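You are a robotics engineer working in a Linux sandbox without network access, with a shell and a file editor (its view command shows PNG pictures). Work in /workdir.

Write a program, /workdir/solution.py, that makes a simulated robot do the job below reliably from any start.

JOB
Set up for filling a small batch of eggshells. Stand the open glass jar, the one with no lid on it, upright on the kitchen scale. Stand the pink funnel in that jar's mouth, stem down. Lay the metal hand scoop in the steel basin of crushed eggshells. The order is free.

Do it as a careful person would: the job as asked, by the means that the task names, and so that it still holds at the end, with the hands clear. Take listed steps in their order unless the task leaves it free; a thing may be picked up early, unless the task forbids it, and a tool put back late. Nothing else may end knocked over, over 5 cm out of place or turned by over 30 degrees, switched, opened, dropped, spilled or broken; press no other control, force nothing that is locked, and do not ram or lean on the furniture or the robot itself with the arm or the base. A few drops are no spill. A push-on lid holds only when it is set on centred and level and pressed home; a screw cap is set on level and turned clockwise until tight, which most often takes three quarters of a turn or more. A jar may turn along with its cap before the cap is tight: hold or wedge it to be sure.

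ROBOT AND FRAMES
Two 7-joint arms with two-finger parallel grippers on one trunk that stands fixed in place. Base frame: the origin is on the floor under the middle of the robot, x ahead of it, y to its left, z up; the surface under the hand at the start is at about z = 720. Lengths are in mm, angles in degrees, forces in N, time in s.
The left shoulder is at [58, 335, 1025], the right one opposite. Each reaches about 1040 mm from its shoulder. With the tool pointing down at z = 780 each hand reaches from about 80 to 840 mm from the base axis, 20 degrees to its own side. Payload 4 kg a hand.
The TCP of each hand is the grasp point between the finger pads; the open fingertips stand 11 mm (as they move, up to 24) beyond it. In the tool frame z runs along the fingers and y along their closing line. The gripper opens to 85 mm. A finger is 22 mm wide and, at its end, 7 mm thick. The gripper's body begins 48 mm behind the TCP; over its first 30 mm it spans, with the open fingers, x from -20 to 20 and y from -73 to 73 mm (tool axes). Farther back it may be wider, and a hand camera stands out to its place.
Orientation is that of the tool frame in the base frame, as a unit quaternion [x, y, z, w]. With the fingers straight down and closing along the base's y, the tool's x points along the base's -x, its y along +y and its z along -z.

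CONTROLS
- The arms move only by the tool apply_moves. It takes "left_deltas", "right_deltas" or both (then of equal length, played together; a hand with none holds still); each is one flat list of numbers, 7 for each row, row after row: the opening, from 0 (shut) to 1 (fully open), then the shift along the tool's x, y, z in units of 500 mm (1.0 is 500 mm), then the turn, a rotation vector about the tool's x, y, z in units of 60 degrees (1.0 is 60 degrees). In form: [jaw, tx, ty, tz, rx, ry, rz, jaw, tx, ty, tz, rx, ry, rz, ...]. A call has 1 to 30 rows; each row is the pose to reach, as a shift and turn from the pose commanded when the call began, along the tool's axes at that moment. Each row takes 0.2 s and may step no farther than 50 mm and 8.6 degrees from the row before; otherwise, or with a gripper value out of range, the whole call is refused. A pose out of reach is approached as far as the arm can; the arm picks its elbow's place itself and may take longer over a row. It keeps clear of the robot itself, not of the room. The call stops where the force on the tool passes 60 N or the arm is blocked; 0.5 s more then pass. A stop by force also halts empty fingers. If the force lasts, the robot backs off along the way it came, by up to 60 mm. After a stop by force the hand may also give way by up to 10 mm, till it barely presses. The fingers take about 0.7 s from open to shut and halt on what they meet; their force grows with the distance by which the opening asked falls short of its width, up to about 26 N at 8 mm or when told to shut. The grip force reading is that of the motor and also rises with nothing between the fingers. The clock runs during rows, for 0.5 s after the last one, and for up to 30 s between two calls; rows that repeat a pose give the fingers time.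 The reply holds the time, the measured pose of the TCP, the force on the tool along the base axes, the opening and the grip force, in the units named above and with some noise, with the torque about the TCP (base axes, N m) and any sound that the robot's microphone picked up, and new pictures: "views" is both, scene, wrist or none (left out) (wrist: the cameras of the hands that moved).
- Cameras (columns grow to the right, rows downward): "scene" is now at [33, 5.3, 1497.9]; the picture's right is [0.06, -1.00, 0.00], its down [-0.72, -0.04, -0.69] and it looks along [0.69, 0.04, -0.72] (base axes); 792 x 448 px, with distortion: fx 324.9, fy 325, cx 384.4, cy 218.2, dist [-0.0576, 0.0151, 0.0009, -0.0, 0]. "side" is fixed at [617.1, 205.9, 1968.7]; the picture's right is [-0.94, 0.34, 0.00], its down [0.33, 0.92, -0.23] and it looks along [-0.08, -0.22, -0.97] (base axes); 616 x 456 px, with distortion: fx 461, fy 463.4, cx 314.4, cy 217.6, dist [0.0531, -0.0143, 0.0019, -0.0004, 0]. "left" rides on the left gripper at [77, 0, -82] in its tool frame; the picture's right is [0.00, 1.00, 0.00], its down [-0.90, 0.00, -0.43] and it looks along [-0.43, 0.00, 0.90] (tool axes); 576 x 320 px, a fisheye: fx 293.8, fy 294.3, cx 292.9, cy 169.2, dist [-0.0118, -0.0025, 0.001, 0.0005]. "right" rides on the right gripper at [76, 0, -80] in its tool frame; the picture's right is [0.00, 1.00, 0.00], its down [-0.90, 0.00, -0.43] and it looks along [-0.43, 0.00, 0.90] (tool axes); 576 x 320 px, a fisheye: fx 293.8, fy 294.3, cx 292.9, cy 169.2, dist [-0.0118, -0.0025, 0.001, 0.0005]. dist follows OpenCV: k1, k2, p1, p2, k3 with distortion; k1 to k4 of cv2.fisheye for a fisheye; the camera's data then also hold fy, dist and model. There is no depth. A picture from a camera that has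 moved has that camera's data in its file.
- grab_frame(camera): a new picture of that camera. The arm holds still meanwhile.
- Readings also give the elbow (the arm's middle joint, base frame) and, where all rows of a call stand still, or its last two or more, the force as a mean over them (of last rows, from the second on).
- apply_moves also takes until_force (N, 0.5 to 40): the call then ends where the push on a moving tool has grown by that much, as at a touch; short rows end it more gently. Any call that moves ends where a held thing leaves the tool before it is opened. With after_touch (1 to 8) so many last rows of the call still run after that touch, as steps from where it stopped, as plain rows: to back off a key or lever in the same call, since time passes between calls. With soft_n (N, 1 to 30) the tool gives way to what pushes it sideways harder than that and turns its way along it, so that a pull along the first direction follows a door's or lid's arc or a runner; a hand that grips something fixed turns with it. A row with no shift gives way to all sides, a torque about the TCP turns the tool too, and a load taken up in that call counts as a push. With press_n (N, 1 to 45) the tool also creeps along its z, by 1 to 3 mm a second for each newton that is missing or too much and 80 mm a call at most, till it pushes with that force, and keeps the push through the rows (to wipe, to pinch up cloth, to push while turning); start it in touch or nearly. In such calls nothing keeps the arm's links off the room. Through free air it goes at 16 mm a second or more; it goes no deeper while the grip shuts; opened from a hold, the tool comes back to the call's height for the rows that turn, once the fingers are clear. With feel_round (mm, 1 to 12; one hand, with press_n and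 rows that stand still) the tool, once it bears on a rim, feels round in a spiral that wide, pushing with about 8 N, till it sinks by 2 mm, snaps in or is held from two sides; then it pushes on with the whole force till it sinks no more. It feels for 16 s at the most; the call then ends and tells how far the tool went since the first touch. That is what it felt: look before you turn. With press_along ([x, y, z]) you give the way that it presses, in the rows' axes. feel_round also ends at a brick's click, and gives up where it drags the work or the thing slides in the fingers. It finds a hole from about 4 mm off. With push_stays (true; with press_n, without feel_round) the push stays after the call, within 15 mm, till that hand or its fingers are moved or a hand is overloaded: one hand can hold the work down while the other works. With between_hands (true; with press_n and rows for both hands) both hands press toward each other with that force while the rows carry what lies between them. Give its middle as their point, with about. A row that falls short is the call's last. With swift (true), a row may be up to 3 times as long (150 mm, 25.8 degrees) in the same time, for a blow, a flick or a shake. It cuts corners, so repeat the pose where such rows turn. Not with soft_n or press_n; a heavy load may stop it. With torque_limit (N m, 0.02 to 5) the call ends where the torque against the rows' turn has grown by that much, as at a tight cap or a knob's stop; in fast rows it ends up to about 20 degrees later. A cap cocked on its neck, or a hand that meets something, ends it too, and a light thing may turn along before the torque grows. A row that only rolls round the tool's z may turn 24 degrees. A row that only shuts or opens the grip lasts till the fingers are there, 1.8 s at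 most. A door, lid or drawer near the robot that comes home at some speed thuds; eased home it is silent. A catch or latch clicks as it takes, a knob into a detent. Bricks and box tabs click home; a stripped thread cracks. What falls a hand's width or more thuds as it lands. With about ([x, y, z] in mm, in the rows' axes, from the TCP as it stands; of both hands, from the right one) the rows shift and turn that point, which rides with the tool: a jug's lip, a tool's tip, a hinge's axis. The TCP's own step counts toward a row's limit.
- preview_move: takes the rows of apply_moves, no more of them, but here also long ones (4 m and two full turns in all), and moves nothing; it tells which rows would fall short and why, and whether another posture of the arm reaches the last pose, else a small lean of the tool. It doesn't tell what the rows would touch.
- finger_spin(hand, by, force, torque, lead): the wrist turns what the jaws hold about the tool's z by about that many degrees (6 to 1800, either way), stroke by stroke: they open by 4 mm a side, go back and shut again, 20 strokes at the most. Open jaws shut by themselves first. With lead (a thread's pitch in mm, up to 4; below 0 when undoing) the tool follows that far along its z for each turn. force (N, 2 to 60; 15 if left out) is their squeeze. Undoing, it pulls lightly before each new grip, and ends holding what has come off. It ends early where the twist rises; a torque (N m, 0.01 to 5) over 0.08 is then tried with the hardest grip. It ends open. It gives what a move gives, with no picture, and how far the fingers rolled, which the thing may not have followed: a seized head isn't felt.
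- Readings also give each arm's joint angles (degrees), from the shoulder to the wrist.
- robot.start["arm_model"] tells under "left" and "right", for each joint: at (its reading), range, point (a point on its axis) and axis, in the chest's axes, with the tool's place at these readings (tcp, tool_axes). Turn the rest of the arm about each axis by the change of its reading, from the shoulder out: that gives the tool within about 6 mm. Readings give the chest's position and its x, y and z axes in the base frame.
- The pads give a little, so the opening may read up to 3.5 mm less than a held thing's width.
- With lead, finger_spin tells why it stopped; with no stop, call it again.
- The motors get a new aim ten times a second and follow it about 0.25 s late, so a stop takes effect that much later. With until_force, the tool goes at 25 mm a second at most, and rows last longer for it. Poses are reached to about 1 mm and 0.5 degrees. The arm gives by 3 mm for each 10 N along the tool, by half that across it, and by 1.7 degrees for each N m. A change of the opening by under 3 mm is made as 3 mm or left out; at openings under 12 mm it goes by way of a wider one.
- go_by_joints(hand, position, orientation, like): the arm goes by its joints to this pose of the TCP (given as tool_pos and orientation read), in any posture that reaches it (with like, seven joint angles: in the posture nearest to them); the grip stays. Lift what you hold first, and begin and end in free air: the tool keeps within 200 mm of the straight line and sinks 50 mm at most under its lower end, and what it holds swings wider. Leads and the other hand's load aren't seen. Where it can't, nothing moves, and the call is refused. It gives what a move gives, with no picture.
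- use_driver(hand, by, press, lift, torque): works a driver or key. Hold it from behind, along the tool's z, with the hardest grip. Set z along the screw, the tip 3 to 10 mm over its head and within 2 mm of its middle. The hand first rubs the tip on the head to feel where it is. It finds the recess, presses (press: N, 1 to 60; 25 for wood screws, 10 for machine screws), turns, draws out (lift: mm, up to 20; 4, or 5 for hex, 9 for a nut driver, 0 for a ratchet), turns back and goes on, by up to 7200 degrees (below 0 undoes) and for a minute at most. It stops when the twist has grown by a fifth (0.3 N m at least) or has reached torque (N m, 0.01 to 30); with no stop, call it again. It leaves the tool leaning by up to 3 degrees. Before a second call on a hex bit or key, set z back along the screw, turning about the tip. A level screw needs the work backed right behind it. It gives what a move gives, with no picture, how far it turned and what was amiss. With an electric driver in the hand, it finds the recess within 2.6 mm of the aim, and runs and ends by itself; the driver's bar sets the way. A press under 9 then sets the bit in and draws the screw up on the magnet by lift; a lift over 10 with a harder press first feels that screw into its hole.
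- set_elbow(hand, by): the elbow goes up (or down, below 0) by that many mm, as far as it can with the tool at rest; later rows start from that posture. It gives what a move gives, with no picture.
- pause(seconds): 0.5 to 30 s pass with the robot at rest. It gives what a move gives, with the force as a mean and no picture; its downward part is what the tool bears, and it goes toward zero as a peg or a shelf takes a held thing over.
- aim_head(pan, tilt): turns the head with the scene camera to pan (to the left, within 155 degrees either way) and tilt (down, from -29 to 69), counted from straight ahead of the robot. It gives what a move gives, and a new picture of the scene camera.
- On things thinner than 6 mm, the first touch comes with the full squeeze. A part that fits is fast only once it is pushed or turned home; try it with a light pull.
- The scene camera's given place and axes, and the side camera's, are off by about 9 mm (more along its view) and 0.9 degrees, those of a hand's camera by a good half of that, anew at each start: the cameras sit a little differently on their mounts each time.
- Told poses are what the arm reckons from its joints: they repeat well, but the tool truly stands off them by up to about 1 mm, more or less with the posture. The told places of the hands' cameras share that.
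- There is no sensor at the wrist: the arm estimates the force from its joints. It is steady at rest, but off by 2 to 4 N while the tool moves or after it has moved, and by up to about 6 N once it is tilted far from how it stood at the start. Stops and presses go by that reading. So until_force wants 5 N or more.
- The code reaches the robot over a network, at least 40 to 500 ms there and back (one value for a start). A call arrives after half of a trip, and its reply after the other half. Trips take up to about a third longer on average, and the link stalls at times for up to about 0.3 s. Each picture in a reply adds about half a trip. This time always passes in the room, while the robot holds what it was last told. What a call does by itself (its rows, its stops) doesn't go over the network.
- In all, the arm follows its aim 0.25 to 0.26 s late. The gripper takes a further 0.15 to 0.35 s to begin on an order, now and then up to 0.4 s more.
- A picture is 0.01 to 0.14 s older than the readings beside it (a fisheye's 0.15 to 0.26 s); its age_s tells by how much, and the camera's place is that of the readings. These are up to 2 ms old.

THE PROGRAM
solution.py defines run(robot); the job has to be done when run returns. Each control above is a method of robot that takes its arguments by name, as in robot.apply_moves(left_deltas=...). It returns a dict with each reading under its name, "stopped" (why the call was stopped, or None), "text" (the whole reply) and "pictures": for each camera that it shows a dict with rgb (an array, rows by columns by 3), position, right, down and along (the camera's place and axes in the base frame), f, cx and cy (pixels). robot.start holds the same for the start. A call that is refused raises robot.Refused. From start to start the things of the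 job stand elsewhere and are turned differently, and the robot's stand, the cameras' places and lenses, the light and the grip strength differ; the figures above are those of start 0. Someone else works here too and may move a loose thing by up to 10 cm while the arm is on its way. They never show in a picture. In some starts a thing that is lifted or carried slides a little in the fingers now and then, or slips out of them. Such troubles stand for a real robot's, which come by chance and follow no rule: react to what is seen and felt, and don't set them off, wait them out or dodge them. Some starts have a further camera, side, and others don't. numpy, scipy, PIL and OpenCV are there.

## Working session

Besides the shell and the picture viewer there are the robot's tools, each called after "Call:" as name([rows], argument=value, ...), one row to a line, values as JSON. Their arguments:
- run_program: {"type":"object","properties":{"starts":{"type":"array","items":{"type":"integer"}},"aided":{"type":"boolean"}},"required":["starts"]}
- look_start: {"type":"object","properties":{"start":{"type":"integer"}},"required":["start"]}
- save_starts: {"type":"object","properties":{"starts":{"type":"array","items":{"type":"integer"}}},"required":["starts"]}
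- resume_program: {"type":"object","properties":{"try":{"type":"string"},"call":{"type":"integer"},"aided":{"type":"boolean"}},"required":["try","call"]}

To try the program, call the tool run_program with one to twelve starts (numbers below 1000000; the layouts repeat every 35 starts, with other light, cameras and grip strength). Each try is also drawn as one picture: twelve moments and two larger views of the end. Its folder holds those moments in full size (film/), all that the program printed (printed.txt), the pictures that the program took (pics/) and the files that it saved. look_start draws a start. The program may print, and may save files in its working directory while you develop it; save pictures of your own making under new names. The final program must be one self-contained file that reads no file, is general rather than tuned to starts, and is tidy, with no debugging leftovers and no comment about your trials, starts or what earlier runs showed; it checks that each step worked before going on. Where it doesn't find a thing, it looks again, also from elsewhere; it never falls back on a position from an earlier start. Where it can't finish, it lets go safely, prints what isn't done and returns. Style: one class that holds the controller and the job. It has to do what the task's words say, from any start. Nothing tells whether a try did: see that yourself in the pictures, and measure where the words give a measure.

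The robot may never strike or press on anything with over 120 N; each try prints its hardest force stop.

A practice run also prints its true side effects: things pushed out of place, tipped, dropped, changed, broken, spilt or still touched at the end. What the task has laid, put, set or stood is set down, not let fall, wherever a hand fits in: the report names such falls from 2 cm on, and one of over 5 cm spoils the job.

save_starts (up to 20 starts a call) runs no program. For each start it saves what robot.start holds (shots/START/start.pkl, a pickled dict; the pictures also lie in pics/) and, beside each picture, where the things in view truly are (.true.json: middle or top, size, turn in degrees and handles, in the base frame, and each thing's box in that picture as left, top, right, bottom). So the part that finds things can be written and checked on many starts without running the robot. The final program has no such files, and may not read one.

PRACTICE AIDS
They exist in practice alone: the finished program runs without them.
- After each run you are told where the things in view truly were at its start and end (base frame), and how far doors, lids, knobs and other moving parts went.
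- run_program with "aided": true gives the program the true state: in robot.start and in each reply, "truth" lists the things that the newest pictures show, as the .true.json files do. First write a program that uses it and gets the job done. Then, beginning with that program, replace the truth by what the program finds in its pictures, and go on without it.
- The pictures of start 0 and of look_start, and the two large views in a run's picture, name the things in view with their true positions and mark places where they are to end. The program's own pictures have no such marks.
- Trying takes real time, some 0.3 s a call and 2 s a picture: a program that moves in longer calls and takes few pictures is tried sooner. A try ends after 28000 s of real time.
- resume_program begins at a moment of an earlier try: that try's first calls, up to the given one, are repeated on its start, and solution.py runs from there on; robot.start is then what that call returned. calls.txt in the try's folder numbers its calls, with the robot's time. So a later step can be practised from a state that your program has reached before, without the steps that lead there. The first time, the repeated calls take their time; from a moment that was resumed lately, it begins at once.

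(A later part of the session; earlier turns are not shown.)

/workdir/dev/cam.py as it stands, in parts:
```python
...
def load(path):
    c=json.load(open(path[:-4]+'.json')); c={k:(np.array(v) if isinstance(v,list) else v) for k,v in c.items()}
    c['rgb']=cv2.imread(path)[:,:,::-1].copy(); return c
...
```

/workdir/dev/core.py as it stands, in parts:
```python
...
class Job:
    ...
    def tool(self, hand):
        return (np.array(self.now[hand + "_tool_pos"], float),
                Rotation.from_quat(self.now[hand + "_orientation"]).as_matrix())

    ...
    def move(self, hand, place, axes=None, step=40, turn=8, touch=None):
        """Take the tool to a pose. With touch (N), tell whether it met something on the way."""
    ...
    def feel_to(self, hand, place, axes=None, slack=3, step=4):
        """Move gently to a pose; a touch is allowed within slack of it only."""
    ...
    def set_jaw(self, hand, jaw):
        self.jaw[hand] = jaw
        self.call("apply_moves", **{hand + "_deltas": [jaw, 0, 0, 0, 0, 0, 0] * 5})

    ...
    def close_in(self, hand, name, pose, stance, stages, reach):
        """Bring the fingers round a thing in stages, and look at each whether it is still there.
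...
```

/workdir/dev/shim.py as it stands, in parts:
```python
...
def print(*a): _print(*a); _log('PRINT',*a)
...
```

```bash
cd /workdir && sed -n 420,840p dev/core.py
```

```text
        start, start_axes = self.tool(hand)
        first, last = heading(start, start_axes), heading(place, axes)
        lean = spin("z", -first) @ start_axes
        change = Rotation.from_matrix(lean.T @ spin("z", -last) @ axes).as_rotvec(degrees=True)
        count = int(np.ceil(max(np.linalg.norm(place - start) / step,
                                (abs(last - first) + np.linalg.norm(change)) / turn, 1)))
        return [(start + (place - start) * share,
                 spin("z", first + (last - first) * share) @ lean
                 @ Rotation.from_rotvec(change * share, degrees=True).as_matrix())
                for share in np.arange(1, count + 1) / count]

    def move(self, hand, place, axes=None, step=40, turn=8, touch=None):
        """Take the tool to a pose. With touch (N), tell whether it met something on the way."""
        poses = self.path(hand, place, self.tool(hand)[1] if axes is None else axes, step, turn)
        poses.append(poses[-1])
        options = {"until_force": touch} if touch else {}
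        for first in range(0, len(poses), 20):
            here, frame = self.tool(hand)
            rows = [[self.jaw[hand], *(frame.T @ (to - here) / 500),
                     *(Rotation.from_matrix(frame.T @ turned).as_rotvec(degrees=True) / 60)]
                    for to, turned in poses[first:first + 20]]
            options[hand + "_deltas"] = np.ravel(rows).tolist()
            stopped = self.call("apply_moves", **options)["stopped"]
            if self.load[hand] and not self.holds(hand):
                raise RuntimeError(f"the {self.load[hand]['name']} slipped from the fingers")
            if stopped and touch:
                return True
            if stopped:
                raise RuntimeError(f"the {hand} arm was {stopped}")
        if np.linalg.norm(self.tool(hand)[0] - place) > 10:
            raise RuntimeError(f"the {hand} arm fell short of its aim")
        return False

    def carry(self, hand, place, axes=None, step=20, turn=5):
        """A move through free air with a load, remembered so that it can be undone."""
        axes = self.tool(hand)[1] if axes is None else axes
        self.move(hand, within_reach(hand, place, axes), axes, step, turn)
        self.load[hand]["trail"].append(self.tool(hand))

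    def feel_to(self, hand, place, axes=None, slack=3, step=4):
        """Move gently to a pose; a touch is allowed within slack of it only."""
        start = self.tool(hand)[0]
        back = 4 * (start - place) / max(np.linalg.norm(start - place), 4)
        for _ in range(3):
            touched = self.move(hand, place, axes, step=step, touch=5)
            here = self.tool(hand)[0]
            if not touched or np.linalg.norm(here - place) <= slack:
                return touched
            self.move(hand, here + back)
        raise RuntimeError(f"something is in the way of the {hand} hand")

    def set_jaw(self, hand, jaw):
        self.jaw[hand] = jaw
        self.call("apply_moves", **{hand + "_deltas": [jaw, 0, 0, 0, 0, 0, 0] * 5})

    def grasp(self, hand, name, widths):
        self.load[hand] = {"name": name, "widths": widths, "jaw": self.jaw[hand],
                           "trail": [self.tool(hand)]}
        self.set_jaw(hand, 0.0)
        if not self.holds(hand):
            self.release(hand)
            raise RuntimeError(f"the fingers did not close on the {name}")

    def holds(self, hand):
        least, most = self.load[hand]["widths"]
        return least <= self.now[hand + "_opening"] <= most

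    def release(self, hand):
        load, self.load[hand] = self.load[hand], None
        self.set_jaw(hand, load["jaw"])

    def home(self, hand):
        place = np.array([330.0, 450.0 * SIDE[hand], 1100.0])
        return place, aim(bearing(place - SHOULDER[hand]))

    def unfold(self, hand):
        """Bring the arm beside the table's middle, with the elbow up and the wrist unwound."""
        place, axes = self.home(hand)
        try:
            self.call("go_by_joints", hand=hand, position=place.tolist(),
                      orientation=Rotation.from_matrix(axes).as_quat().tolist(),
                      like=[float(angle) for angle in posture(hand, place, axes)[0]])
        except self.robot.Refused:
            self.withdraw(hand)

    def rise(self, hand, z):
        place, axes = self.tool(hand)
        if place[2] < z - 45:
            self.move(hand, place + 40 * UP, step=10)
        if place[2] < z:
            self.move(hand, within_reach(hand, at_height(place, z), axes), step=25)

    def withdraw(self, hand):
        """Put back what the hand holds, the way it came, and take the hand clear."""
        if self.load[hand]:
            with suppress(RuntimeError):
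                for place, axes in self.load[hand]["trail"][::-1] if self.holds(hand) else []:
                    self.feel_to(hand, place, axes, slack=15)
            self.release(hand)
        with suppress(RuntimeError):
            self.rise(hand, FUNNEL_IN_JAR + 50)
            self.jaw[hand] = 1.0
            self.move(hand, *self.home(hand))

    # Cameras

    def survey(self, pan=0, tilt=52):
        reply = self.call("aim_head", pan=pan, tilt=tilt)
        return as_view(reply["pictures"]["scene"], -self.head_error)

    def look(self, hand):
        picture = self.robot.grab_frame(camera=hand)["pictures"][hand]
        return as_view(picture, self.tool(hand)[1] @ self.mount[hand])

    def look_down(self, hand, target, z, swing=0):
        """A picture of the target from above, with the TCP at height z.

        The open fingers show in it, and where they show tells how the camera sits.
        """
        heading = bearing(target[:3] - SHOULDER[hand]) + swing
        axes = aim(heading, np.clip((span(target, SHOULDER[hand]) - 330) / 8, 5, 25))
        sight = axes @ self.fingers[hand]["axes"][:, 2]
        offset = axes @ self.fingers[hand]["position"]
        place = target[:3] + sight * (z + offset[2] - target[2]) / sight[2] - offset
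        self.rise(hand, z - 20)
        self.jaw[hand] = 1.0
        self.move(hand, within_reach(hand, place, axes), axes)
        if self.now[hand + "_opening"] < 84.5:
            self.set_jaw(hand, 1.0)
        view = self.look(hand)
        fingers = self.fingers[hand]
        fingers["shades"] = np.maximum(fingers["shades"], view["shades"])
        shifts = lattice(np.zeros(6), [21] * 3, [1.5] * 3)
        shift = shifts[rate(fingers, finger_model(1.5), shifts).argmax()]
        mount = -climb(fingers, finger_model(0.6), shift, [1, 1, 1], 4)[0][:3]
        view["position"] += self.tool(hand)[1] @ (mount - self.mount[hand])
        self.mount[hand] = mount
        return view

    def viewpoints(self, hand):
        """Pictures of the table from one place after another, for as long as they are wanted."""
        yield self.survey()
        yield self.survey(20 * SIDE[hand], 58)
        for x, y in ((450, 450), (700, 400), (650, 50), (420, 100)):
            yield self.look_down(hand, np.array([x, y * SIDE[hand], TABLE]), 1130)

    def locate(self, hand, name, middle, heights, reach, z):
        """Find a thing at one of these heights, then measure it with the TCP above it at z."""
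        for view in self.viewpoints(hand):
            rough = find(view, name, [pose_at(middle, height) for height in heights], reach)
            for swing in () if rough is None else (0, 35):
                pose = find(self.look_down(hand, rough, z + swing, swing), name,
                            [pose_at(rough, height) for height in heights],
                            [120, 120, *reach[2:]])
                if pose is not None:
                    return pose
        raise RuntimeError(f"the {name} is not to be seen")

    def close_in(self, hand, name, pose, stance, stages, reach):
        """Bring the fingers round a thing in stages, and look at each whether it is still there.

        stance gives the tool's pose for taking the thing. A stage is a height above that
        pose and how far the thing may then seem to be from where it was last seen.
        The last look is too close to measure by and only checks. A thing that such a look
        missed, and that is then found in the same place again, has only been hard to see.
        """
        hard_to_see = name in self.missed_at and span(self.missed_at.pop(name), pose) < 20
        seen = pose
        for number, (height, tolerance) in enumerate(stages):
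            pose = seen
            place, axes = stance(pose)
            if number == 0:
                self.move(hand, within_reach(hand, place + height * UP, axes), axes)
            else:
                self.feel_to(hand, place + height * UP, axes)
            seen = find(self.look(hand), name, pose, reach)
            if seen is None or span(stance(seen)[0], place) > tolerance:
                if not hard_to_see:
                    self.missed_at[name] = pose
                    raise RuntimeError(f"the {name} is not seen where it was")
                seen = pose
        return pose

    # The jar

    def find_scale(self):
        """Measure the pan; that also tells how far off the head camera sees things."""
        self.pan = self.locate("right", "scale", [600, 0], [PAN], [350, 700, 0, 20], 1010)
        self.withdraw("right")
        rough = find(self.survey(), "scale", self.pan, [40, 40])
        if rough is not None:
            self.head_error += (rough - self.pan)[:3]

    def jar_stance(self, jar):
        lean = np.clip((span(jar, SHOULDER["right"]) - 480) / 8, 0, 25)
        axes = aim(bearing(jar[:3] - SHOULDER["right"]), lean)
        return jar[:3] + JAR_NECK * UP - 12 * axes[:, 2], axes

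    def stand_jar(self):
        hand = "right"
        self.jar = None
        if self.pan is None:
            self.find_scale()
        jar = self.locate(hand, "jar", [600, -200], [TABLE, PAN], [350, 550], 1000)
        jar[2] = PAN if span(jar, self.pan) < 115 else TABLE
        jar = self.close_in(hand, "jar", jar, self.jar_stance, [(60, 15), (26, 5), (0, 4)], [20, 20])
        self.grasp(hand, "jar", (66, 80))
        self.carry_jar(hand, jar)
        self.rise(hand, PAN + JAR_HEIGHT + 35)
        jar = find(self.look(hand), "jar", pose_at(self.pan, PAN), [30, 30])
        if jar is None or span(jar, self.pan) > 15:
            raise RuntimeError("the jar does not stand in the middle of the pan")
        self.jar = jar

    def carry_jar(self, hand, jar):
        """Carry it low, in front of what stands behind the scale, and set it on the pan."""
        place, axes = self.tool(hand)
        turn = spin("z", bearing(self.pan[:3] - SHOULDER[hand]) - bearing(axes[:, 1]) - 90)
        goal = self.pan[:3] + turn @ (place - jar[:3])
        height = goal[2] + 22
        self.carry(hand, at_height(place, height), step=10)
        if place[0] > goal[0] + 20:
            self.carry(hand, np.array([goal[0], place[1], height]))
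        self.carry(hand, at_height(goal, height), turn @ axes)
        if not self.feel_to(hand, goal - 7 * UP, slack=20, step=2):
            raise RuntimeError("the jar did not meet the pan")
        self.release(hand)

    # The funnel

    def stand_funnel(self):
        hand = "right"
        self.funnel_straight = False
        funnel = self.locate(hand, "funnel", [550, 0], [FUNNEL_IN_JUG, FUNNEL_IN_JAR],
                             [250, 400], 1050)
        if self.jug is None and span(funnel, self.jar) > 100:
            self.jug = funnel[:3]
        side = self.pinch_side(self.look(hand), funnel, bearing(SHOULDER[hand] - funnel[:3]))
        rim, reach = funnel[2], [16, 16, 8, 0, 18, 18]

        def stance(funnel):
            axes = axes_of(funnel)
            return at_height(funnel, rim) + axes @ (66 * way(side) + 8 * UP), axes @ aim(side + 90)

        self.jaw[hand] = 0.3
        funnel = self.close_in(hand, "funnel", funnel, stance, [(100, 30), (40, 9), (0, 10)], reach)
        self.grasp(hand, "funnel", (1, 10))
        self.carry_funnel(hand, at_height(funnel, rim), side)
        self.rise(hand, FUNNEL_IN_JAR + 100)
        funnel = find(self.look(hand), "funnel", pose_at(self.jar, FUNNEL_IN_JAR), reach)
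        if funnel is None or span(funnel, self.jar) > 15 or tilt_of(funnel) > 11:
            raise RuntimeError("the funnel does not stand straight in the jar")
        self.funnel_straight = True

    def pinch_side(self, view, funnel, wanted):
        """The bearing of a stretch of the rim near the wanted one and clear of the tab."""
        beyond = rings([81], 0, 72) @ axes_of(funnel).T + funnel[:3]
        tab = np.nan_to_num(pink(sample(view, beyond)))[0]
        sides = wanted + np.array([0, -10, 10, -20, 20, -30, 30, -40, 40])
        near = abs(wrap(sides[:, None] - 5 * np.arange(72))) < 22
        return sides[np.argmin(np.round(near @ tab))]

    def carry_funnel(self, hand, funnel, side):
        """Lift it out, see how it hangs, and lower it upright into the jar's mouth."""
        place, axes = funnel + 66 * way(side), aim(side + 90)
        height = PAN + JAR_HEIGHT + FUNNEL_LENGTH + 33
        self.carry(hand, place + 50 * UP, axes, step=10, turn=3)
        self.carry(hand, place + 145 * UP, step=12)
        side += wrap(bearing(self.jar[:3] - SHOULDER[hand]) - bearing(funnel - SHOULDER[hand]))
        above = at_height(self.jar[:3] + 66 * way(side), height)
        self.carry(hand, at_height(place + (above - place) / 3, height), step=15)
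        self.carry(hand, above, aim(side + 90), step=15)
        if not stands(self.survey(), "jar", self.jar):
            raise RuntimeError("the jar is no longer where it was")
        place, axes = self.tool(hand)
        hanging = self.hanging_funnel(hand, side)
        upright = axes_of(hanging).T
        goal = at_height(self.jar, FUNNEL_IN_JAR) + upright @ (place - hanging[:3])
        self.carry(hand, at_height(goal, height), upright @ axes, step=10, turn=3)
        self.feel_to(hand, goal + 20 * UP)
        self.feel_to(hand, goal, slack=12, step=2)
        self.release(hand)

    def hanging_funnel(self, hand, side):
        """The pose of the funnel in the fingers, where it can slide down and swing."""
        poses = lattice(pose_at(self.tool(hand)[0], self.tool(hand)[0][2] - 14),
                        [0, 0, 9, 0, 36, 36], [0, 0, 3, 0, 2, 2])
        poses[:, :3] -= axes_of(poses) @ (65 * way(side))
        scores = rate(self.look(hand), funnel_model(3), poses)
        if scores.max() < 0.25:
            raise RuntimeError("the funnel hangs askew")
        return poses[np.argmax(scores - 0.002 * tilt_of(poses))]

    # The scoop

    def lay_scoop(self):
        hand = "left"
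        if self.basin is None:
            self.bare_heap = self.survey()
            self.basin = self.locate(hand, "basin", [700, 100], [TABLE], [300, 500], 1010)
            self.withdraw(hand)
        scoop = self.locate(hand, "scoop", [500, 400], [HANDLE], [280, 360, 0, 180], 980)
        hold, goal, goal_axes = self.plan_scoop(hand, scoop)

        def stance(scoop):
            return scoop[:3] + 47 * way(scoop[3]) + 4 * UP, spin("z", scoop[3]) @ hold

        self.jaw[hand] = 0.6
        scoop = self.close_in(hand, "scoop", scoop, stance,
                              [(190, 20), (100, 15), (45, 20)], [16, 16, 0, 10, 0, 10])
        place, axes = stance(scoop)
        self.feel_to(hand, place, axes)
        # With the fingers' edges against the back of its bowl, the scoop cannot droop.
        self.set_jaw(hand, 0.33)
        self.feel_to(hand, place - 17 * way(scoop[3]), slack=17, step=2)
        self.grasp(hand, "scoop", (11, 23))
        self.load[hand]["jaw"] = 0.5
        self.carry_scoop(hand, goal, goal_axes)

    def carry_scoop(self, hand, goal, axes):
        """Turn it clear of the jug, and lower it till it rests on the eggshells."""
        place = self.tool(hand)[0]
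        height = BASIN_TOP + 120
        beside = self.basin[:3] + 260 * way(bearing(SHOULDER[hand] - self.basin[:3]) - 30)
        self.carry(hand, place + 30 * UP, step=10)
        self.carry(hand, at_height(place, height))
        self.carry(hand, at_height(beside, height))
        self.carry(hand, at_height(beside, height), axes, turn=6)
        self.carry(hand, at_height(goal, height))
        self.carry(hand, at_height(goal, HEAP_TOP + 50), step=10)
        if not self.feel_to(hand, at_height(goal, BASIN_TOP - 30), slack=90, step=2.5):
            raise RuntimeError("the scoop did not meet the eggshells")
        self.release(hand)

    def plan_scoop(self, hand, scoop):
        """How to hold the scoop (tool axes in its frame) and the tool's pose for laying it down.

        It is to lie across the near slope of the heap, where it is lowest in the basin.
        """
        grip = scoop[:3] + 40 * way(scoop[3]) + 4 * UP
        near = bearing(SHOULDER[hand] - self.basin[:3])
        plans = []
        for flip, lean, slope, across in itertools.product(
                (1, -1), (0, 10, 20, -15), range(-30, 61, 15), (-90, 90)):
            hold = aim(90 + 90 * flip, lean * flip)
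            take, lay = spin("z", scoop[3]) @ hold, spin("z", near + slope + across) @ hold
            goal = self.basin[:3] + 76 * way(near + slope) + 40 * way(near + slope + across)
            effort = max(strain(hand, grip, take), strain(hand, grip + 170 * UP, take),
                         strain(hand, at_height(goal, BASIN_TOP - 25), lay),
                         strain(hand, at_height(goal, HEAP_TOP + 50), lay))
            cost = (effort ** 2 + abs(lean) / (60 if lean > 0 else 25) + abs(slope) / 300
                    + max(15 - self.clearance(grip, take), 0) / 4)
            plans.append((cost, hold, goal, lay))
        return min(plans, key=lambda plan: plan[0])[1:]

    def clearance(self, place, axes):
        """How far the fingers, knuckles and camera of a hand stay from the jug and the basin."""
        balls = np.array([[0, 32, 10, 13], [0, -32, 10, 13], [0, 50, -50, 24], [0, -50, -50, 24],
                          [80, 0, -85, 32]])
        centres = place + balls[:, :3] @ axes.T
        posts = [(self.basin, BASIN_RADIUS, BASIN_TOP)]
        if self.jug is not None:
            posts.append((self.jug, 68, JUG_TOP))
        return min((np.maximum(span(centres, post) - radius, centres[:, 2] - top)
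                    - balls[:, 3]).min() for post, radius, top in posts)

    def scoop_lies_in_basin(self, view):
        """Whether a patch of the scoop's size, well inside the rim, differs from the bare heap."""
        points = lattice(at_height(self.basin, BASIN_TOP + 10), [200, 200], [4, 4])
        before, after = (np.array([cv2.GaussianBlur(channel, (0, 0), 1.5) for channel in
                                   sample(each, points.reshape(101, 101, 3))])
                         for each in (self.bare_heap, view))
        change = after - before
        change -= np.nanmedian(change, axis=(1, 2), keepdims=True)
        patch = points[(unlike(change, np.zeros_like(change)) > 0.09).ravel()]
        return len(patch) * 4 * 4 > 3500 and span(patch.mean(0), self.basin) < 125

    # The job

    def left_to_do(self):
        """The things that one look over the table does not show in their places."""
        view = self.survey()
        placed = self.jar is not None
        topped = placed and stands(view, "funnel", pose_at(self.jar, FUNNEL_IN_JAR))
        done = {"jar": topped or placed and stands(view, "jar", self.jar),
                "funnel": topped and self.funnel_straight,
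                "scoop": self.basin is not None and self.scoop_lies_in_basin(view)}
        return [name for name in done if not done[name]]

    def run(self):
        steps = {"jar": (self.stand_jar, "right", "the jar is not on the scale"),
                 "funnel": (self.stand_funnel, "right", "the funnel is not in the jar"),
                 "scoop": (self.lay_scoop, "left", "the scoop is not in the basin")}
        attempts = dict.fromkeys(steps, self.ATTEMPTS)
        for hand in ("right", "left"):
            self.unfold(hand)
        while True:
            left = self.left_to_do()
            ready = [name for name in left
                     if attempts[name] and not (name == "funnel" and "jar" in left)]
            if not ready:
                break
            step, hand, _ = steps[ready[0]]
            attempts[ready[0]] -= 1
            try:
                step()
            except (RuntimeError, self.robot.Refused) as trouble:
                print(f"Trouble: {trouble}.")
            self.withdraw(hand)
        print("Not done: " + "; ".join(steps[name][2] for name in left) + "." if left else "Done.")


def run(robot):
    Job(robot).run()
```

```bash
cd /workdir && ls runs/018_start1004 && cat runs/018_start1004/printed.txt && sed -n 80,125p runs/018_start1004/calls.txt | cut -c1-260; ls runs/018_start1004/pics | grep -v json | tr '\n' ' '
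```

```text
calls.txt
film
film.png
pics
printed.txt
solution.py
Trouble: the jar is not seen where it was.
Trouble: something is in the way of the left hand.
Done.
80 154.2 s apply_moves
81 155.7 s apply_moves
82 156.7 s apply_moves
83 159.3 s apply_moves
84 160.3 s apply_moves
85 162.0 s apply_moves
86 164.3 s apply_moves
87 165.9 s apply_moves
88 167.1 s aim_head
89 168.4 s aim_head
90 171.1 s apply_moves
91 171.3 s grab_frame
92 173.6 s apply_moves
93 173.8 s grab_frame
94 178.6 s apply_moves
95 180.0 s apply_moves
96 180.2 s grab_frame
97 183.9 s apply_moves
98 184.1 s grab_frame
99 187.5 s apply_moves
100 189.6 s apply_moves
101 192.2 s apply_moves
102 194.3 s apply_moves
103 195.8 s apply_moves
104 198.5 s apply_moves
105 201.1 s apply_moves
106 204.4 s apply_moves
107 207.0 s apply_moves
108 208.9 s apply_moves
109 213.6 s apply_moves
110 216.4 s apply_moves
111 218.9 s apply_moves
112 220.5 s apply_moves
113 222.6 s apply_moves
114 225.4 s apply_moves
115 226.6 s aim_head
000_left.png 000_right.png 000_scene.png 000_side.png 005_scene.png 006_scene.png 008_right.png 011_scene.png 012_scene.png 014_right.png 017_right.png 022_scene.png 023_scene.png 025_right.png 027_right.png 030_right.png 032_right.png 043_right.png 048_scene.png 049_scene.png 051_right.png 052_right.png 055_right.png 057_right.png 060_right.png 067_scene.png 068_right.png 078_right.png 081_scene.png 082_scene.png 083_scene.png 085_left.png 088_scene.png 090_left.png 092_left.png 096_left.png 107_scene.png 108_scene.png 110_left.png 112_left.png 116_left.png 118_left.png 139_scene.png 
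```

```bash
cd /workdir && python3 -c "
import cv2, numpy as np
n=['090','092','096','110','112','116']
ims=[cv2.imread(f'runs/018_start1004/pics/{k}_left.png') for k in n]
for im,k in zip(ims,n): cv2.putText(im,k,(5,20),0,0.7,(0,0,255),2)
cv2.imwrite('/tmp/m.png',np.vstack([np.hstack(ims[:3]),np.hstack(ims[3:])]))
import json
for k in n:
    j=json.load(open(f'runs/018_start1004/pics/{k}_left.json')); print(k,j['position'],j['along'])
"; head -20 runs/018_start1004/calls.txt | cut -c1-200; tail -40 runs/018_start1004/calls.txt | head -5
```

```text
090 [484.9, 526.7, 1067.5] [-0.3191, -0.1454, -0.9366]
092 [500.2, 509.4, 1006.4] [-0.5613, -0.1239, -0.8184]
096 [500.9, 511.0, 915.5] [-0.5664, -0.1342, -0.8132]
110 [485.1, 526.4, 1067.8] [-0.3201, -0.139, -0.9371]
112 [497.8, 509.5, 1006.2] [-0.561, -0.1303, -0.8175]
116 [500.4, 510.0, 915.3] [-0.5679, -0.1303, -0.8128]
1 8.1 s go_by_joints
2 16.3 s go_by_joints
3 17.6 s aim_head
4 18.8 s aim_head
5 22.4 s apply_moves
6 22.6 s grab_frame
7 26.0 s apply_moves
8 27.2 s aim_head
9 28.5 s aim_head
10 32.0 s apply_moves
11 32.2 s grab_frame
12 33.9 s apply_moves
13 34.0 s grab_frame
14 35.8 s apply_moves
15 37.0 s apply_moves
16 40.2 s apply_moves
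17 41.4 s aim_head
18 42.7 s aim_head
19 45.7 s apply_moves
20 45.8 s grab_frame
76 149.6 s apply_moves
77 151.1 s apply_moves
78 151.2 s grab_frame
79 153.1 s apply_moves
80 154.2 s apply_moves
```

View /tmp/m.png

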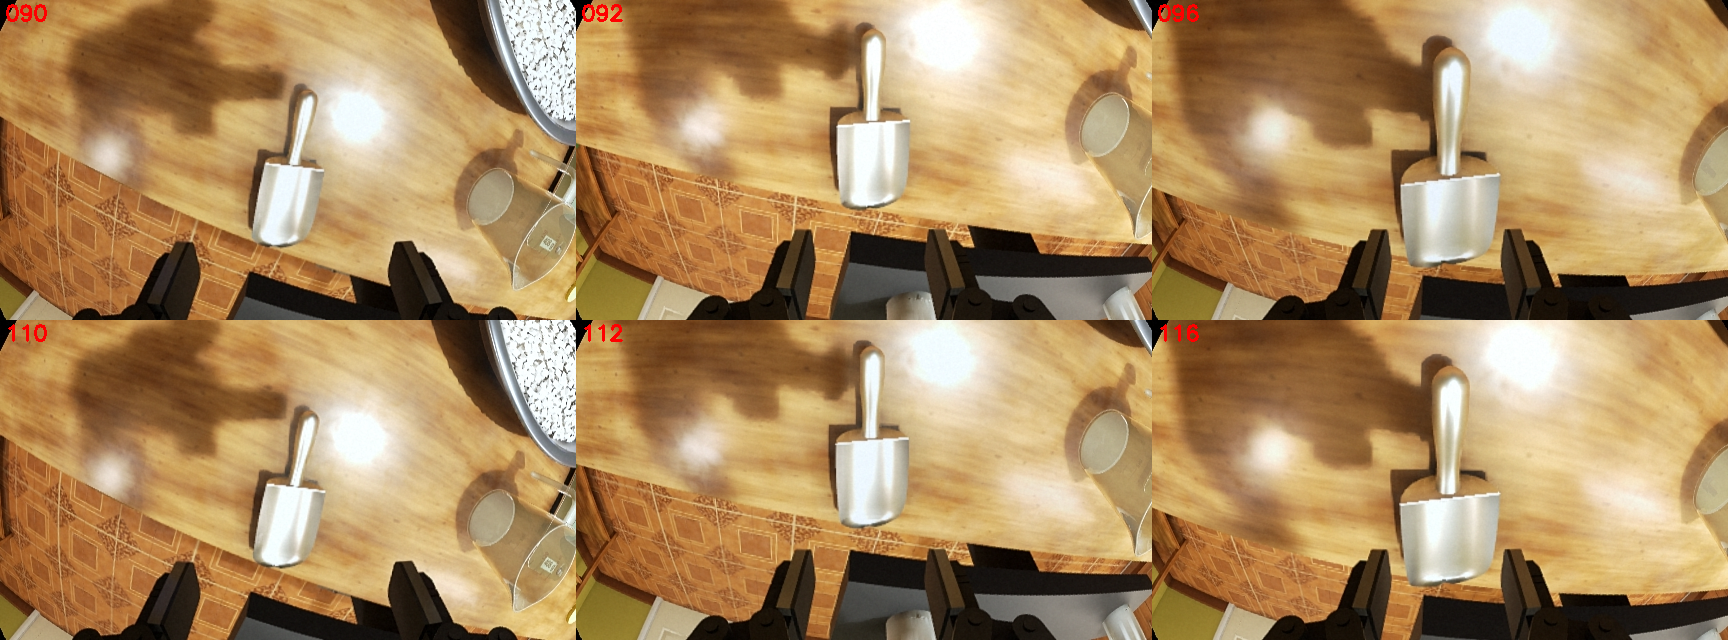

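```bash
cd /workdir && sed -n '74,150p' runs/018_start1004/calls.txt | awk '{printf "%s:%s:%s  ", $1,$2,$4} END {print ""}'; for k in 081_scene 082_scene 083_scene 085_left 088_scene 090_left 092_left 096_left 107_scene 108_scene 110_left 112_left 116_left 118_left 139_scene; do python3 -c "
import json;j=json.load(open('runs/018_start1004/pics/$k.json'));print('$k',{k:v for k,v in j.items() if k in ('time','age_s','position')})"; done; cat dev/shim.py; cat dev/show.sh
```

```text
74:144.6:apply_moves  75:144.7:grab_frame  76:149.6:apply_moves  77:151.1:apply_moves  78:151.2:grab_frame  79:153.1:apply_moves  80:154.2:apply_moves  81:155.7:apply_moves  82:156.7:apply_moves  83:159.3:apply_moves  84:160.3:apply_moves  85:162.0:apply_moves  86:164.3:apply_moves  87:165.9:apply_moves  88:167.1:aim_head  89:168.4:aim_head  90:171.1:apply_moves  91:171.3:grab_frame  92:173.6:apply_moves  93:173.8:grab_frame  94:178.6:apply_moves  95:180.0:apply_moves  96:180.2:grab_frame  97:183.9:apply_moves  98:184.1:grab_frame  99:187.5:apply_moves  100:189.6:apply_moves  101:192.2:apply_moves  102:194.3:apply_moves  103:195.8:apply_moves  104:198.5:apply_moves  105:201.1:apply_moves  106:204.4:apply_moves  107:207.0:apply_moves  108:208.9:apply_moves  109:213.6:apply_moves  110:216.4:apply_moves  111:218.9:apply_moves  112:220.5:apply_moves  113:222.6:apply_moves  114:225.4:apply_moves  115:226.6:aim_head  
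081_scene {'position': [27.0, 0.0, 1489.3], 'age_s': 0.045}
082_scene {'position': [27.0, 0.0, 1489.3], 'age_s': 0.054}
083_scene {'position': [27.0, 0.0, 1489.3], 'age_s': 0.032}
085_left {'position': [749.8, 248.2, 1115.4], 'age_s': 0.204}
088_scene {'position': [27.0, 0.0, 1489.3], 'age_s': 0.047}
090_left {'position': [484.9, 526.7, 1067.5], 'age_s': 0.214}
092_left {'position': [500.2, 509.4, 1006.4], 'age_s': 0.215}
096_left {'position': [500.9, 511.0, 915.5], 'age_s': 0.222}
107_scene {'position': [27.0, 0.0, 1489.3], 'age_s': 0.03}
108_scene {'position': [27.0, 0.0, 1489.3], 'age_s': 0.035}
110_left {'position': [485.1, 526.4, 1067.8], 'age_s': 0.215}
112_left {'position': [497.8, 509.5, 1006.2], 'age_s': 0.225}
116_left {'position': [500.4, 510.0, 915.3], 'age_s': 0.212}
118_left {'position': [498.4, 511.6, 861.2], 'age_s': 0.217}
139_scene {'position': [27.0, 0.0, 1489.3], 'age_s': 0.048}


# ---- development logging
import pickle as _pk
_f=open('dbg.txt','w'); np.set_printoptions(precision=1,suppress=True,linewidth=200)
import builtins as _b
def _log(*a): _b.print(*a,file=_f,flush=True)
_views=[]; _truth={}; _n=[0]
def _wrapcall(robot):
    class P:
        Refused=robot.Refused; start=robot.start
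        def __getattr__(s,name):
            def g(**k):
                r=getattr(robot,name)(**k); _n[0]+=1
                for t in r.get('truth',[]) or []: _truth[t['name']]=t
                return r
            return g
    return P()
def _held(self,hand):
    L=self.load[hand]; t=L and _truth.get({'jar':'strained jar','scoop':'hand scoop'}.get(L['name'],L['name']))
    return ['HELD',np.array(t['centre'])-self.tool(hand)[0],t['tilt'],t['foot_top_z'][0]] if t else []
_move=Job.move
def _m(self,hand,place,*a,**k):
    try: return _move(self,hand,place,*a,**k)
    finally:
        n=self.now; _log(f"  [{_n[0]}] t{n['time']} {hand[0]} to",np.round(place),'err',self.tool(hand)[0]-place,'F',n[hand+'_wrist_force'],'o',n[hand+'_opening'],'J',np.round(n[hand+'_joint angles']).astype(int),k.get('touch') or '',(n['stopped'] or '')[:70],n.get('sound') or '',*_held(self,hand))
Job.move=_m
_search=search
_T={'jar_model':'strained jar','scoop_model':'hand scoop','funnel_model':'funnel','basin_model':'steel basin','scale_model':'kitchen scale pan'}
def search(view,build,poses,step):
    p,s=_search(view,build,poses,step); t=_truth.get(_T.get(build.__name__),{})
    _log(f"FIND [{_n[0]}]",build.__name__[:-6],view['model'][:4],p,f"{s:.2f}",*([t.get('centre',t.get('top')),t.get('yaw'),t.get('tilt')] if t else []))
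    _views.append((_n[0],build.__name__,{k:v for k,v in view.items() if k!='shades'},p,s,dict(_truth)))
    return p,s
_print=_b.print
_set=Job.set_jaw
def _s(self,hand,jaw): _set(self,hand,jaw); _log(f"  [{_n[0]}] jaw",hand,jaw,self.now[hand+'_opening'],self.now[hand+'_grasp_force'],*_held(self,hand))
Job.set_jaw=_s
_hang=Job.hanging_funnel
def _h(self,hand,side):
    _lk=self.look; got=[]
    self.look=lambda h: got.append(_lk(h)) or got[-1]
    try: p=_hang(self,hand,side)
    finally: del self.look
    _views.append((_n[0],'funnel_model',dict({k:v for k,v in got[0].items() if k!='shades'},hang=(self.tool(hand),side)),p,0,dict(_truth)))
    pass; t=_truth.get('funnel',{}); _log('HANG',p,'mid',p[:3]-70.5*axes_of(p)[:,2],*([np.array(t['centre'])-11.5*way(t['yaw']),t['tilt']] if t else [])); return p
Job.hanging_funnel=_h
_ltd=Job.left_to_do
def _l(self):
    r=_ltd(self); _log('LEFT',r); return r
Job.left_to_do=_l
def print(*a): _print(*a); _log('PRINT',*a)
def run(robot):
    j=Job(_wrapcall(robot)); j.run(); _pk.dump(_views,open('views.pkl','wb')); _log('mount',j.mount,'head',j.head_error,'time',j.now['time'])
#!/bin/bash
# show.sh RUN [pattern]
sed -e 's/J \[[^]]*\]//; s/stopped in row [0-9]* ([a-z]* hand): /STOP /; s/the force on the tool changed by as muc\?/touch/; s/  */ /g' /workdir/runs/$1/dbg.txt | grep -E "${2:-.}" | cut -c1-190
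```

```bash
cd /workdir && ls runs | cut -c1-3 | uniq -c | tr '\n' ' '; echo; for r in runs/01[1-7]_*; do [ -f $r/dbg.txt ] && grep -H "force on the tool changed" $r/dbg.txt; done | sed -e 's/J \[[^]]*\]//; s/stopped in row \([0-9]*\) ([a-z]* hand): /ROW\1 /; s/the force on the tool changed by as muc\?/touch/; s/  */ /g; s/runs\///; s/\/dbg.txt://' > /tmp/touch.txt; wc -l /tmp/touch.txt; grep " l to" /tmp/touch.txt | grep -E "^01[57]" | cut -c1-170 | head -70
```

```text
      1 003       1 004       1 005       4 006       8 007      12 008       2 009       8 010       6 011       1 012       1 013       8 014      12 015       2 016      12 017      12 018       3 019 
73 /tmp/touch.txt
015_start15 [147] t334.6 l to [680. 296. 796.] err [ 0.4 1.3 40.8] F [0.1, 1.3, 2.6] o 17.7 5 ROW11 touch HELD [ -3.4 -39.8 -1.8] 24 779.0
015_start19 [85] t175.0 l to [687. 251. 796.] err [ 1.1 -0.7 44.3] F [-1.3, -0.3, 4.8] o 16.8 5 ROW11 touch HELD [ -5.5 -35. -4.3] 12 798.0
015_start22 [95] t212.4 l to [731. 200. 796.] err [ 1.3 -1.2 44.4] F [-1.2, -0.7, 3.6] o 16.8 5 ROW10 touch HELD [-7.7 35.7 -5.4] 10 798.0
015_start23 [166] t354.6 l to [718. 220. 796.] err [ 0.5 -1.1 38.9] F [0.0, 0.4, 3.7] o 17.8 5 ROW13 touch HELD [24.5 32. -3.9] 10 790.0
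015_start24 [118] t235.3 l to [678. 299. 796.] err [ 0.7 0.2 46.3] F [-1.3, -0.8, 5.9] o 18.0 5 ROW9 touchh HELD [ -2.3 -33.9 -7.3] 7 803.0
015_start26 [83] t191.2 l to [714. 140. 796.] err [ 1.2 0.1 41.7] F [-1.9, -1.0, 3.8] o 17.7 5 ROW12 touch HELD [ 19.9 -30.6 -2.7] 14 787.0
015_start28 [84] t188.3 l to [715. 255. 796.] err [-0.1 0.8 47.2] F [1.5, 2.1, 4.3] o 18.0 5 ROW8 touchh HELD [ 16.8 -32.6 -4.2] 12 794.0
015_start30 [83] t193.0 l to [678. 302. 796.] err [ 0.2 1.2 38.9] F [1.2, -0.7, 3.9] o 17.1 5 ROW12 touch HELD [ -2.9 -40.3 -1.9] 14 785.0
015_start31 [95] t204.1 l to [730. 299. 796.] err [ 0.4 -0.1 50.2] F [0.7, 0.3, 3.1] o 18.1 5 ROW8 touchh HELD [ -1.3 -33.2 -7.2] 2 814.0
015_start32 [84] t176.7 l to [683. 301. 796.] err [ 0.2 0.3 40.3] F [-1.1, -0.5, 6.3] o 17.7 5 ROW12 touch HELD [ -2.9 -36.2 -2.3] 16 784.0
015_start33 [83] t170.3 l to [766. 186. 796.] err [ 0.6 0.4 39. ] F [-0.9, -1.6, 4.9] o 17.2 5 ROW13 touch HELD [ 24.3 -31.6 -2. ] 14 785.0
015_start34 [105] t235.2 l to [744. 314. 796.] err [ 0.3 0.2 41.4] F [1.5, -0.2, 4.8] o 17.1 5 ROW11 touch HELD [-10.8 -33.9 -4.4] 15 792.0
017_start105 [91] t210.1 l to [717. 216. 796.] err [ 0.3 -1. 44.4] F [-1.8, 0.7, 2.7] o 18.0 5 ROW10 touch HELD [22.1 29.4 -4.4] 11 794.0
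017_start107 [103] t235.7 l to [716. 210. 796.] err [ 0.2 1.1 42. ] F [-0.8, 1.0, 6.1] o 17.6 5 ROW11 touch HELD [ 13.9 -34.5 -2. ] 22 781.0
017_start109 [91] t209.4 l to [680. 297. 796.] err [ 1.4 0.4 49.8] F [-1.7, -0.5, 7.6] o 18.2 5 ROW8 touchh HELD [ -2. -33.7 -7.8] 3 813.0
017_start110 [91] t184.6 l to [716. 197. 796.] err [ 1.1 0.1 45.7] F [0.0, 1.5, 1.0] o 18.0 5 ROW11 touch HELD [11.1 32.3 -7.7] 5 804.0
017_start111 [83] t180.9 l to [714. 195. 796.] err [-0.6 -0.4 42.8] F [-0.3, -1.0, 2.6] o 17.6 5 ROW10 touch HELD [15. 37.4 -3.8] 9 797.0
017_start113 [82] t175.2 l to [766. 232. 796.] err [ 0.5 -0.1 43.8] F [-0.4, 0.0, 3.3] o 18.0 5 ROW11 touch HELD [ 27.5 -29.4 -2.8] 13 790.0
017_start114 [83] t177.9 l to [717. 265. 796.] err [-0.3 -1.1 43. ] F [-1.1, -0.7, 3.9] o 18.0 5 ROW10 touch HELD [19.7 31. -5. ] 9 796.0
017_start115 [81] t166.3 l to [716. 147. 796.] err [ 0.6 -0.1 44. ] F [-1.6, 0.0, 4.1] o 17.5 5 ROW10 touch HELD [ 20.6 -30.7 -3. ] 14 790.0
017_start116 [82] t168.7 l to [716. 213. 796.] err [ 0.7 0.4 43.5] F [-0.4, 0.4, 2.8] o 17.6 5 ROW10 touch HELD [ 14.1 -33.3 -1.5] 14 789.0
017_start117 [86] t213.3 l to [762. 237. 796.] err [-4.4 -0.1 42.8] F [-1.2, -1.1, 2.8] o 18.1 5 ROW10 touch HELD [11.6 35. -3.8] 12 791.0
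017_start119 [82] t178.6 l to [769. 231. 796.] err [ 0.8 0.8 41.2] F [-0.7, -1.7, 4.6] o 17.2 5 ROW13 touch HELD [ 25.4 -28. -3.2] 15 787.0
017_start121 [82] t167.8 l to [733. 249. 796.] err [-0.5 0.2 45.7] F [-0.6, 0.7, 4.0] o 17.9 5 ROW10 touch HELD [ -3.5 -32.9 -6.7] 3 809.0
```

```bash
cd /workdir && for r in runs/0*; do [ -f $r/dbg.txt ] && grep -H "stopped" $r/dbg.txt; done | sed -e 's/J \[[^]]*\]//; s/stopped in row \([0-9]*\) ([a-z]* hand): /ROW\1 /; s/the force on the tool changed by as muc\?/touch/; s/  */ /g; s/runs\///; s/\/dbg.txt://' > /tmp/touch.txt; wc -l /tmp/touch.txt; grep -v "796.\] err" /tmp/touch.txt | grep -E "^01[0-9]" | grep -v " r to .* o 7[0-9]\.[0-9] " | cut -c1-170 | head -60
```

```text
168 /tmp/touch.txt
010_start15 [44] t98.8 r to [489. -77. 971.] err [-0.1 0.2 72.7] F [0.2, -0.2, 0.1] o 3.7 5 ROW8 touch HELD [ 47.4 30.6 -79.6] 8 880.0
010_start15 [46] t101.6 r to [489. -77. 971.] err [-0.1 -0.2 71.9] F [-1.3, 0.3, -1.1] o 3.7 5 ROW4 touch HELD [ 47.4 32. -78.8] 9 878.0
010_start15 [48] t104.3 r to [489. -77. 971.] err [-0.1 -0. 72.1] F [-0.2, 0.2, -0.1] o 3.7 5 ROW3 touch HELD [ 47.4 31.8 -79. ] 9 878.0
010_start15 [85] t189.8 r to [491. -87. 963.] err [-0.3 -0.3 0.7] F [0.0, 1.4, 1.6] o 2.5 5 ROW12 touch HELD [ 58.1 30.3 -76.6] 7 806.0
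010_start19 [71] t137.6 l to [304. 306. 779.] err [ 0.2 0.1 -0.3] F [-1.9, -0.8, -1.8] o 0.0 ROW4 the held thing left the tool; the comman HELD [ 28.2 28.5 -39. ] 2 718.0
010_start24 [19] t41.0 r to [ 548. -257. 917.] err [74. 1.3 -0.6] F [1.3, 0.7, 0.7] o 21.2 ROW5 the held thing left the tool; the comma HELD [ 61. 1.7 -117.8] 0 720.0
010_start24 [107] t204.1 l to [406. 484. 925.] err [ -0.6 -0.2 -85.1] F [-0.9, -1.1, 1.5] o 0.0 ROW4 the held thing left the tool; the comman HELD [-29.9 -11. -99.9] 2 71
014_start13 [15] t35.4 r to [ 617. -292. 902.] err [ 0.7 -0.5 14.7] F [1.2, 2.1, 0.7] o 85.1 5 ROW7 touch 
014_start19 [20] t42.9 r to [ 656. -371. 916.] err [-0.6 0. -0.8] F [-0.2, -0.4, 0.6] o 35.6 ROW5 the held thing left the tool; the comma HELD [ 3.1 -0.6 -116.7] 0 720.0
014_start24 [78] t154.2 l to [393. 483. 946.] err [ 0.5 -0.1 -68.3] F [-1.0, -0.8, 1.0] o 0.0 ROW6 the held thing left the tool; the comman HELD [ -9.2 -8.8 -136.7] 17 71
014_start24 [99] t192.5 l to [407. 482. 946.] err [ 0.2 -0.1 -91.7] F [-1.9, 0.4, -0.6] o 0.0 ROW5 the held thing left the tool; the comman HELD [ -23.6 -4.9 -113.3] 22 7
014_start7 [38] t78.9 r to [415. 22. 911.] err [ 0.6 0.9 21. ] F [-0.9, 1.2, 0.6] o 25.4 5 ROW7 touch 
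014_start7 [50] t100.3 r to [ 491. -176. 983.] err [ 0.2 0.5 57.9] F [-0.2, -0.8, -0.2] o 4.7 5 ROW9 touch HELD [ 55.6 12.4 -76.9] 1 892.0
015_start15 [51] t114.5 r to [493. -86. 963.] err [0.4 0.2 6.8] F [0.8, 0.1, -2.4] o 4.0 5 ROW9 touch HELD [ 55. 22.8 -76.8] 2 819.0
015_start15 [78] t172.1 l to [365. 438. 946.] err [ 0.6 0.1 -72.5] F [0.6, -0.6, -0.3] o 0.0 ROW6 the held thing left the tool; the comman HELD [ 3.2 16.8 -132.5] 10 715.
015_start15 [98] t216.3 l to [374. 423. 780.] err [-0.2 -1. -0.1] F [-0.5, 0.1, -1.0] o 0.0 ROW4 the held thing left the tool; the comman HELD [ 0.4 34.1 -38.4] 1 719.0
015_start15 [119] t263.8 l to [372. 426. 946.] err [ 0.4 -0.3 -0.9] F [-0.1, -0.4, -1.1] o 0.0 ROW10 the held thing left the tool; the comma HELD [ 9.5 23.5 -204.1] 24 70
015_start24 [91] t176.9 l to [449. 549. 779.] err [-0.6 0.7 0.5] F [0.3, -0.6, -0.8] o 0.0 ROW4 the held thing left the tool; the comman HELD [-30.7 -16.5 -38.5] 0 720.0
015_start34 [77] t169.2 l to [396. 413. 946.] err [ 0. 0.1 -86.4] F [0.5, -0.9, 1.3] o 0.0 ROW5 the held thing left the tool; the comman HELD [ 21.8 3. -118.6] 23 708.0
017_start107 [75] t167.9 l to [476. 398. 780.] err [-0.4 0. -0.4] F [-0.3, 1.2, 1.8] o 0.0 ROW4 the held thing left the tool; the comman HELD [-35.1 15.9 -38.2] 25 706.0
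019_start13 [19] t40.2 r to [ 617. -293. 917.] err [ 0.3 0.5 -1.4] F [0.7, 1.4, 0.5] o 62.7 ROW5 the held thing left the tool; the comma HELD [ 4.1 1.1 -116.8] 0 720.0
```

```bash
cd /workdir && cat dev/ed.py && python3 - <<'EOF'
import re
s=open('dev/core.py').read()
old=s[s.index("    def feel_to("):s.index("    def set_jaw(")]
new='''    def feel_to(self, hand, place, axes=None, slack=3, step=4):
        """Move gently to a pose, and tell whether the tool met something within slack of it.

        The force reading is coarse, so a touch on the way counts only if it is felt twice.
        """
        spot = self.tool(hand)[0]
        back = 4 * (spot - place) / max(np.linalg.norm(spot - place), 4)
        for attempt in range(6):
            if not self.move(hand, place, axes, step=step, touch=5):
                return False
            last, spot = spot, self.tool(hand)[0]
            again = attempt > 0 and np.linalg.norm(spot - last) < 4
            if np.linalg.norm(spot - place) <= (slack if again else 3):
                return True
            self.move(hand, spot + back)
            if again and attempt > 1:
                break
        raise RuntimeError(f"something is in the way of the {hand} hand")

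'''
s=s.replace(old,new)
old='''        jar = self.close_in(hand, "jar", jar, self.jar_stance, [(60, 15), (26, 5), (0, 4)], [20, 20])
'''
new='''        jar = self.close_in(hand, "jar", jar, self.jar_stance,
                            [(60, 15), (26, 5), (0, 4)], [20, 20])
'''
assert old in s
s=s.replace(old,new)
open('dev/core.py','w').write(s)
EOF
awk 'length>100' dev/core.py; cat dev/core.py dev/shim.py > solution.py; python3 -c "import ast;ast.parse(open('solution.py').read())"
```

```text
class Ed:
    def __init__(s,f='/workdir/dev/core.py'): s.f=f; s.s=open(f).read()
    def rep(s,a,b,n=1):
        assert s.s.count(a)==n,(a,s.s.count(a)); s.s=s.s.replace(a,b)
    def between(s,a,b,new):
        i=s.s.index(a); j=s.s.index(b,i); s.s=s.s[:i]+new+s.s[j:]
    def save(s):
        open(s.f,'w').write(s.s); import ast
        t=open('/workdir/dev/core.py').read()+open('/workdir/dev/shim.py').read(); ast.parse(t); open('/workdir/solution.py','w').write(t)
```

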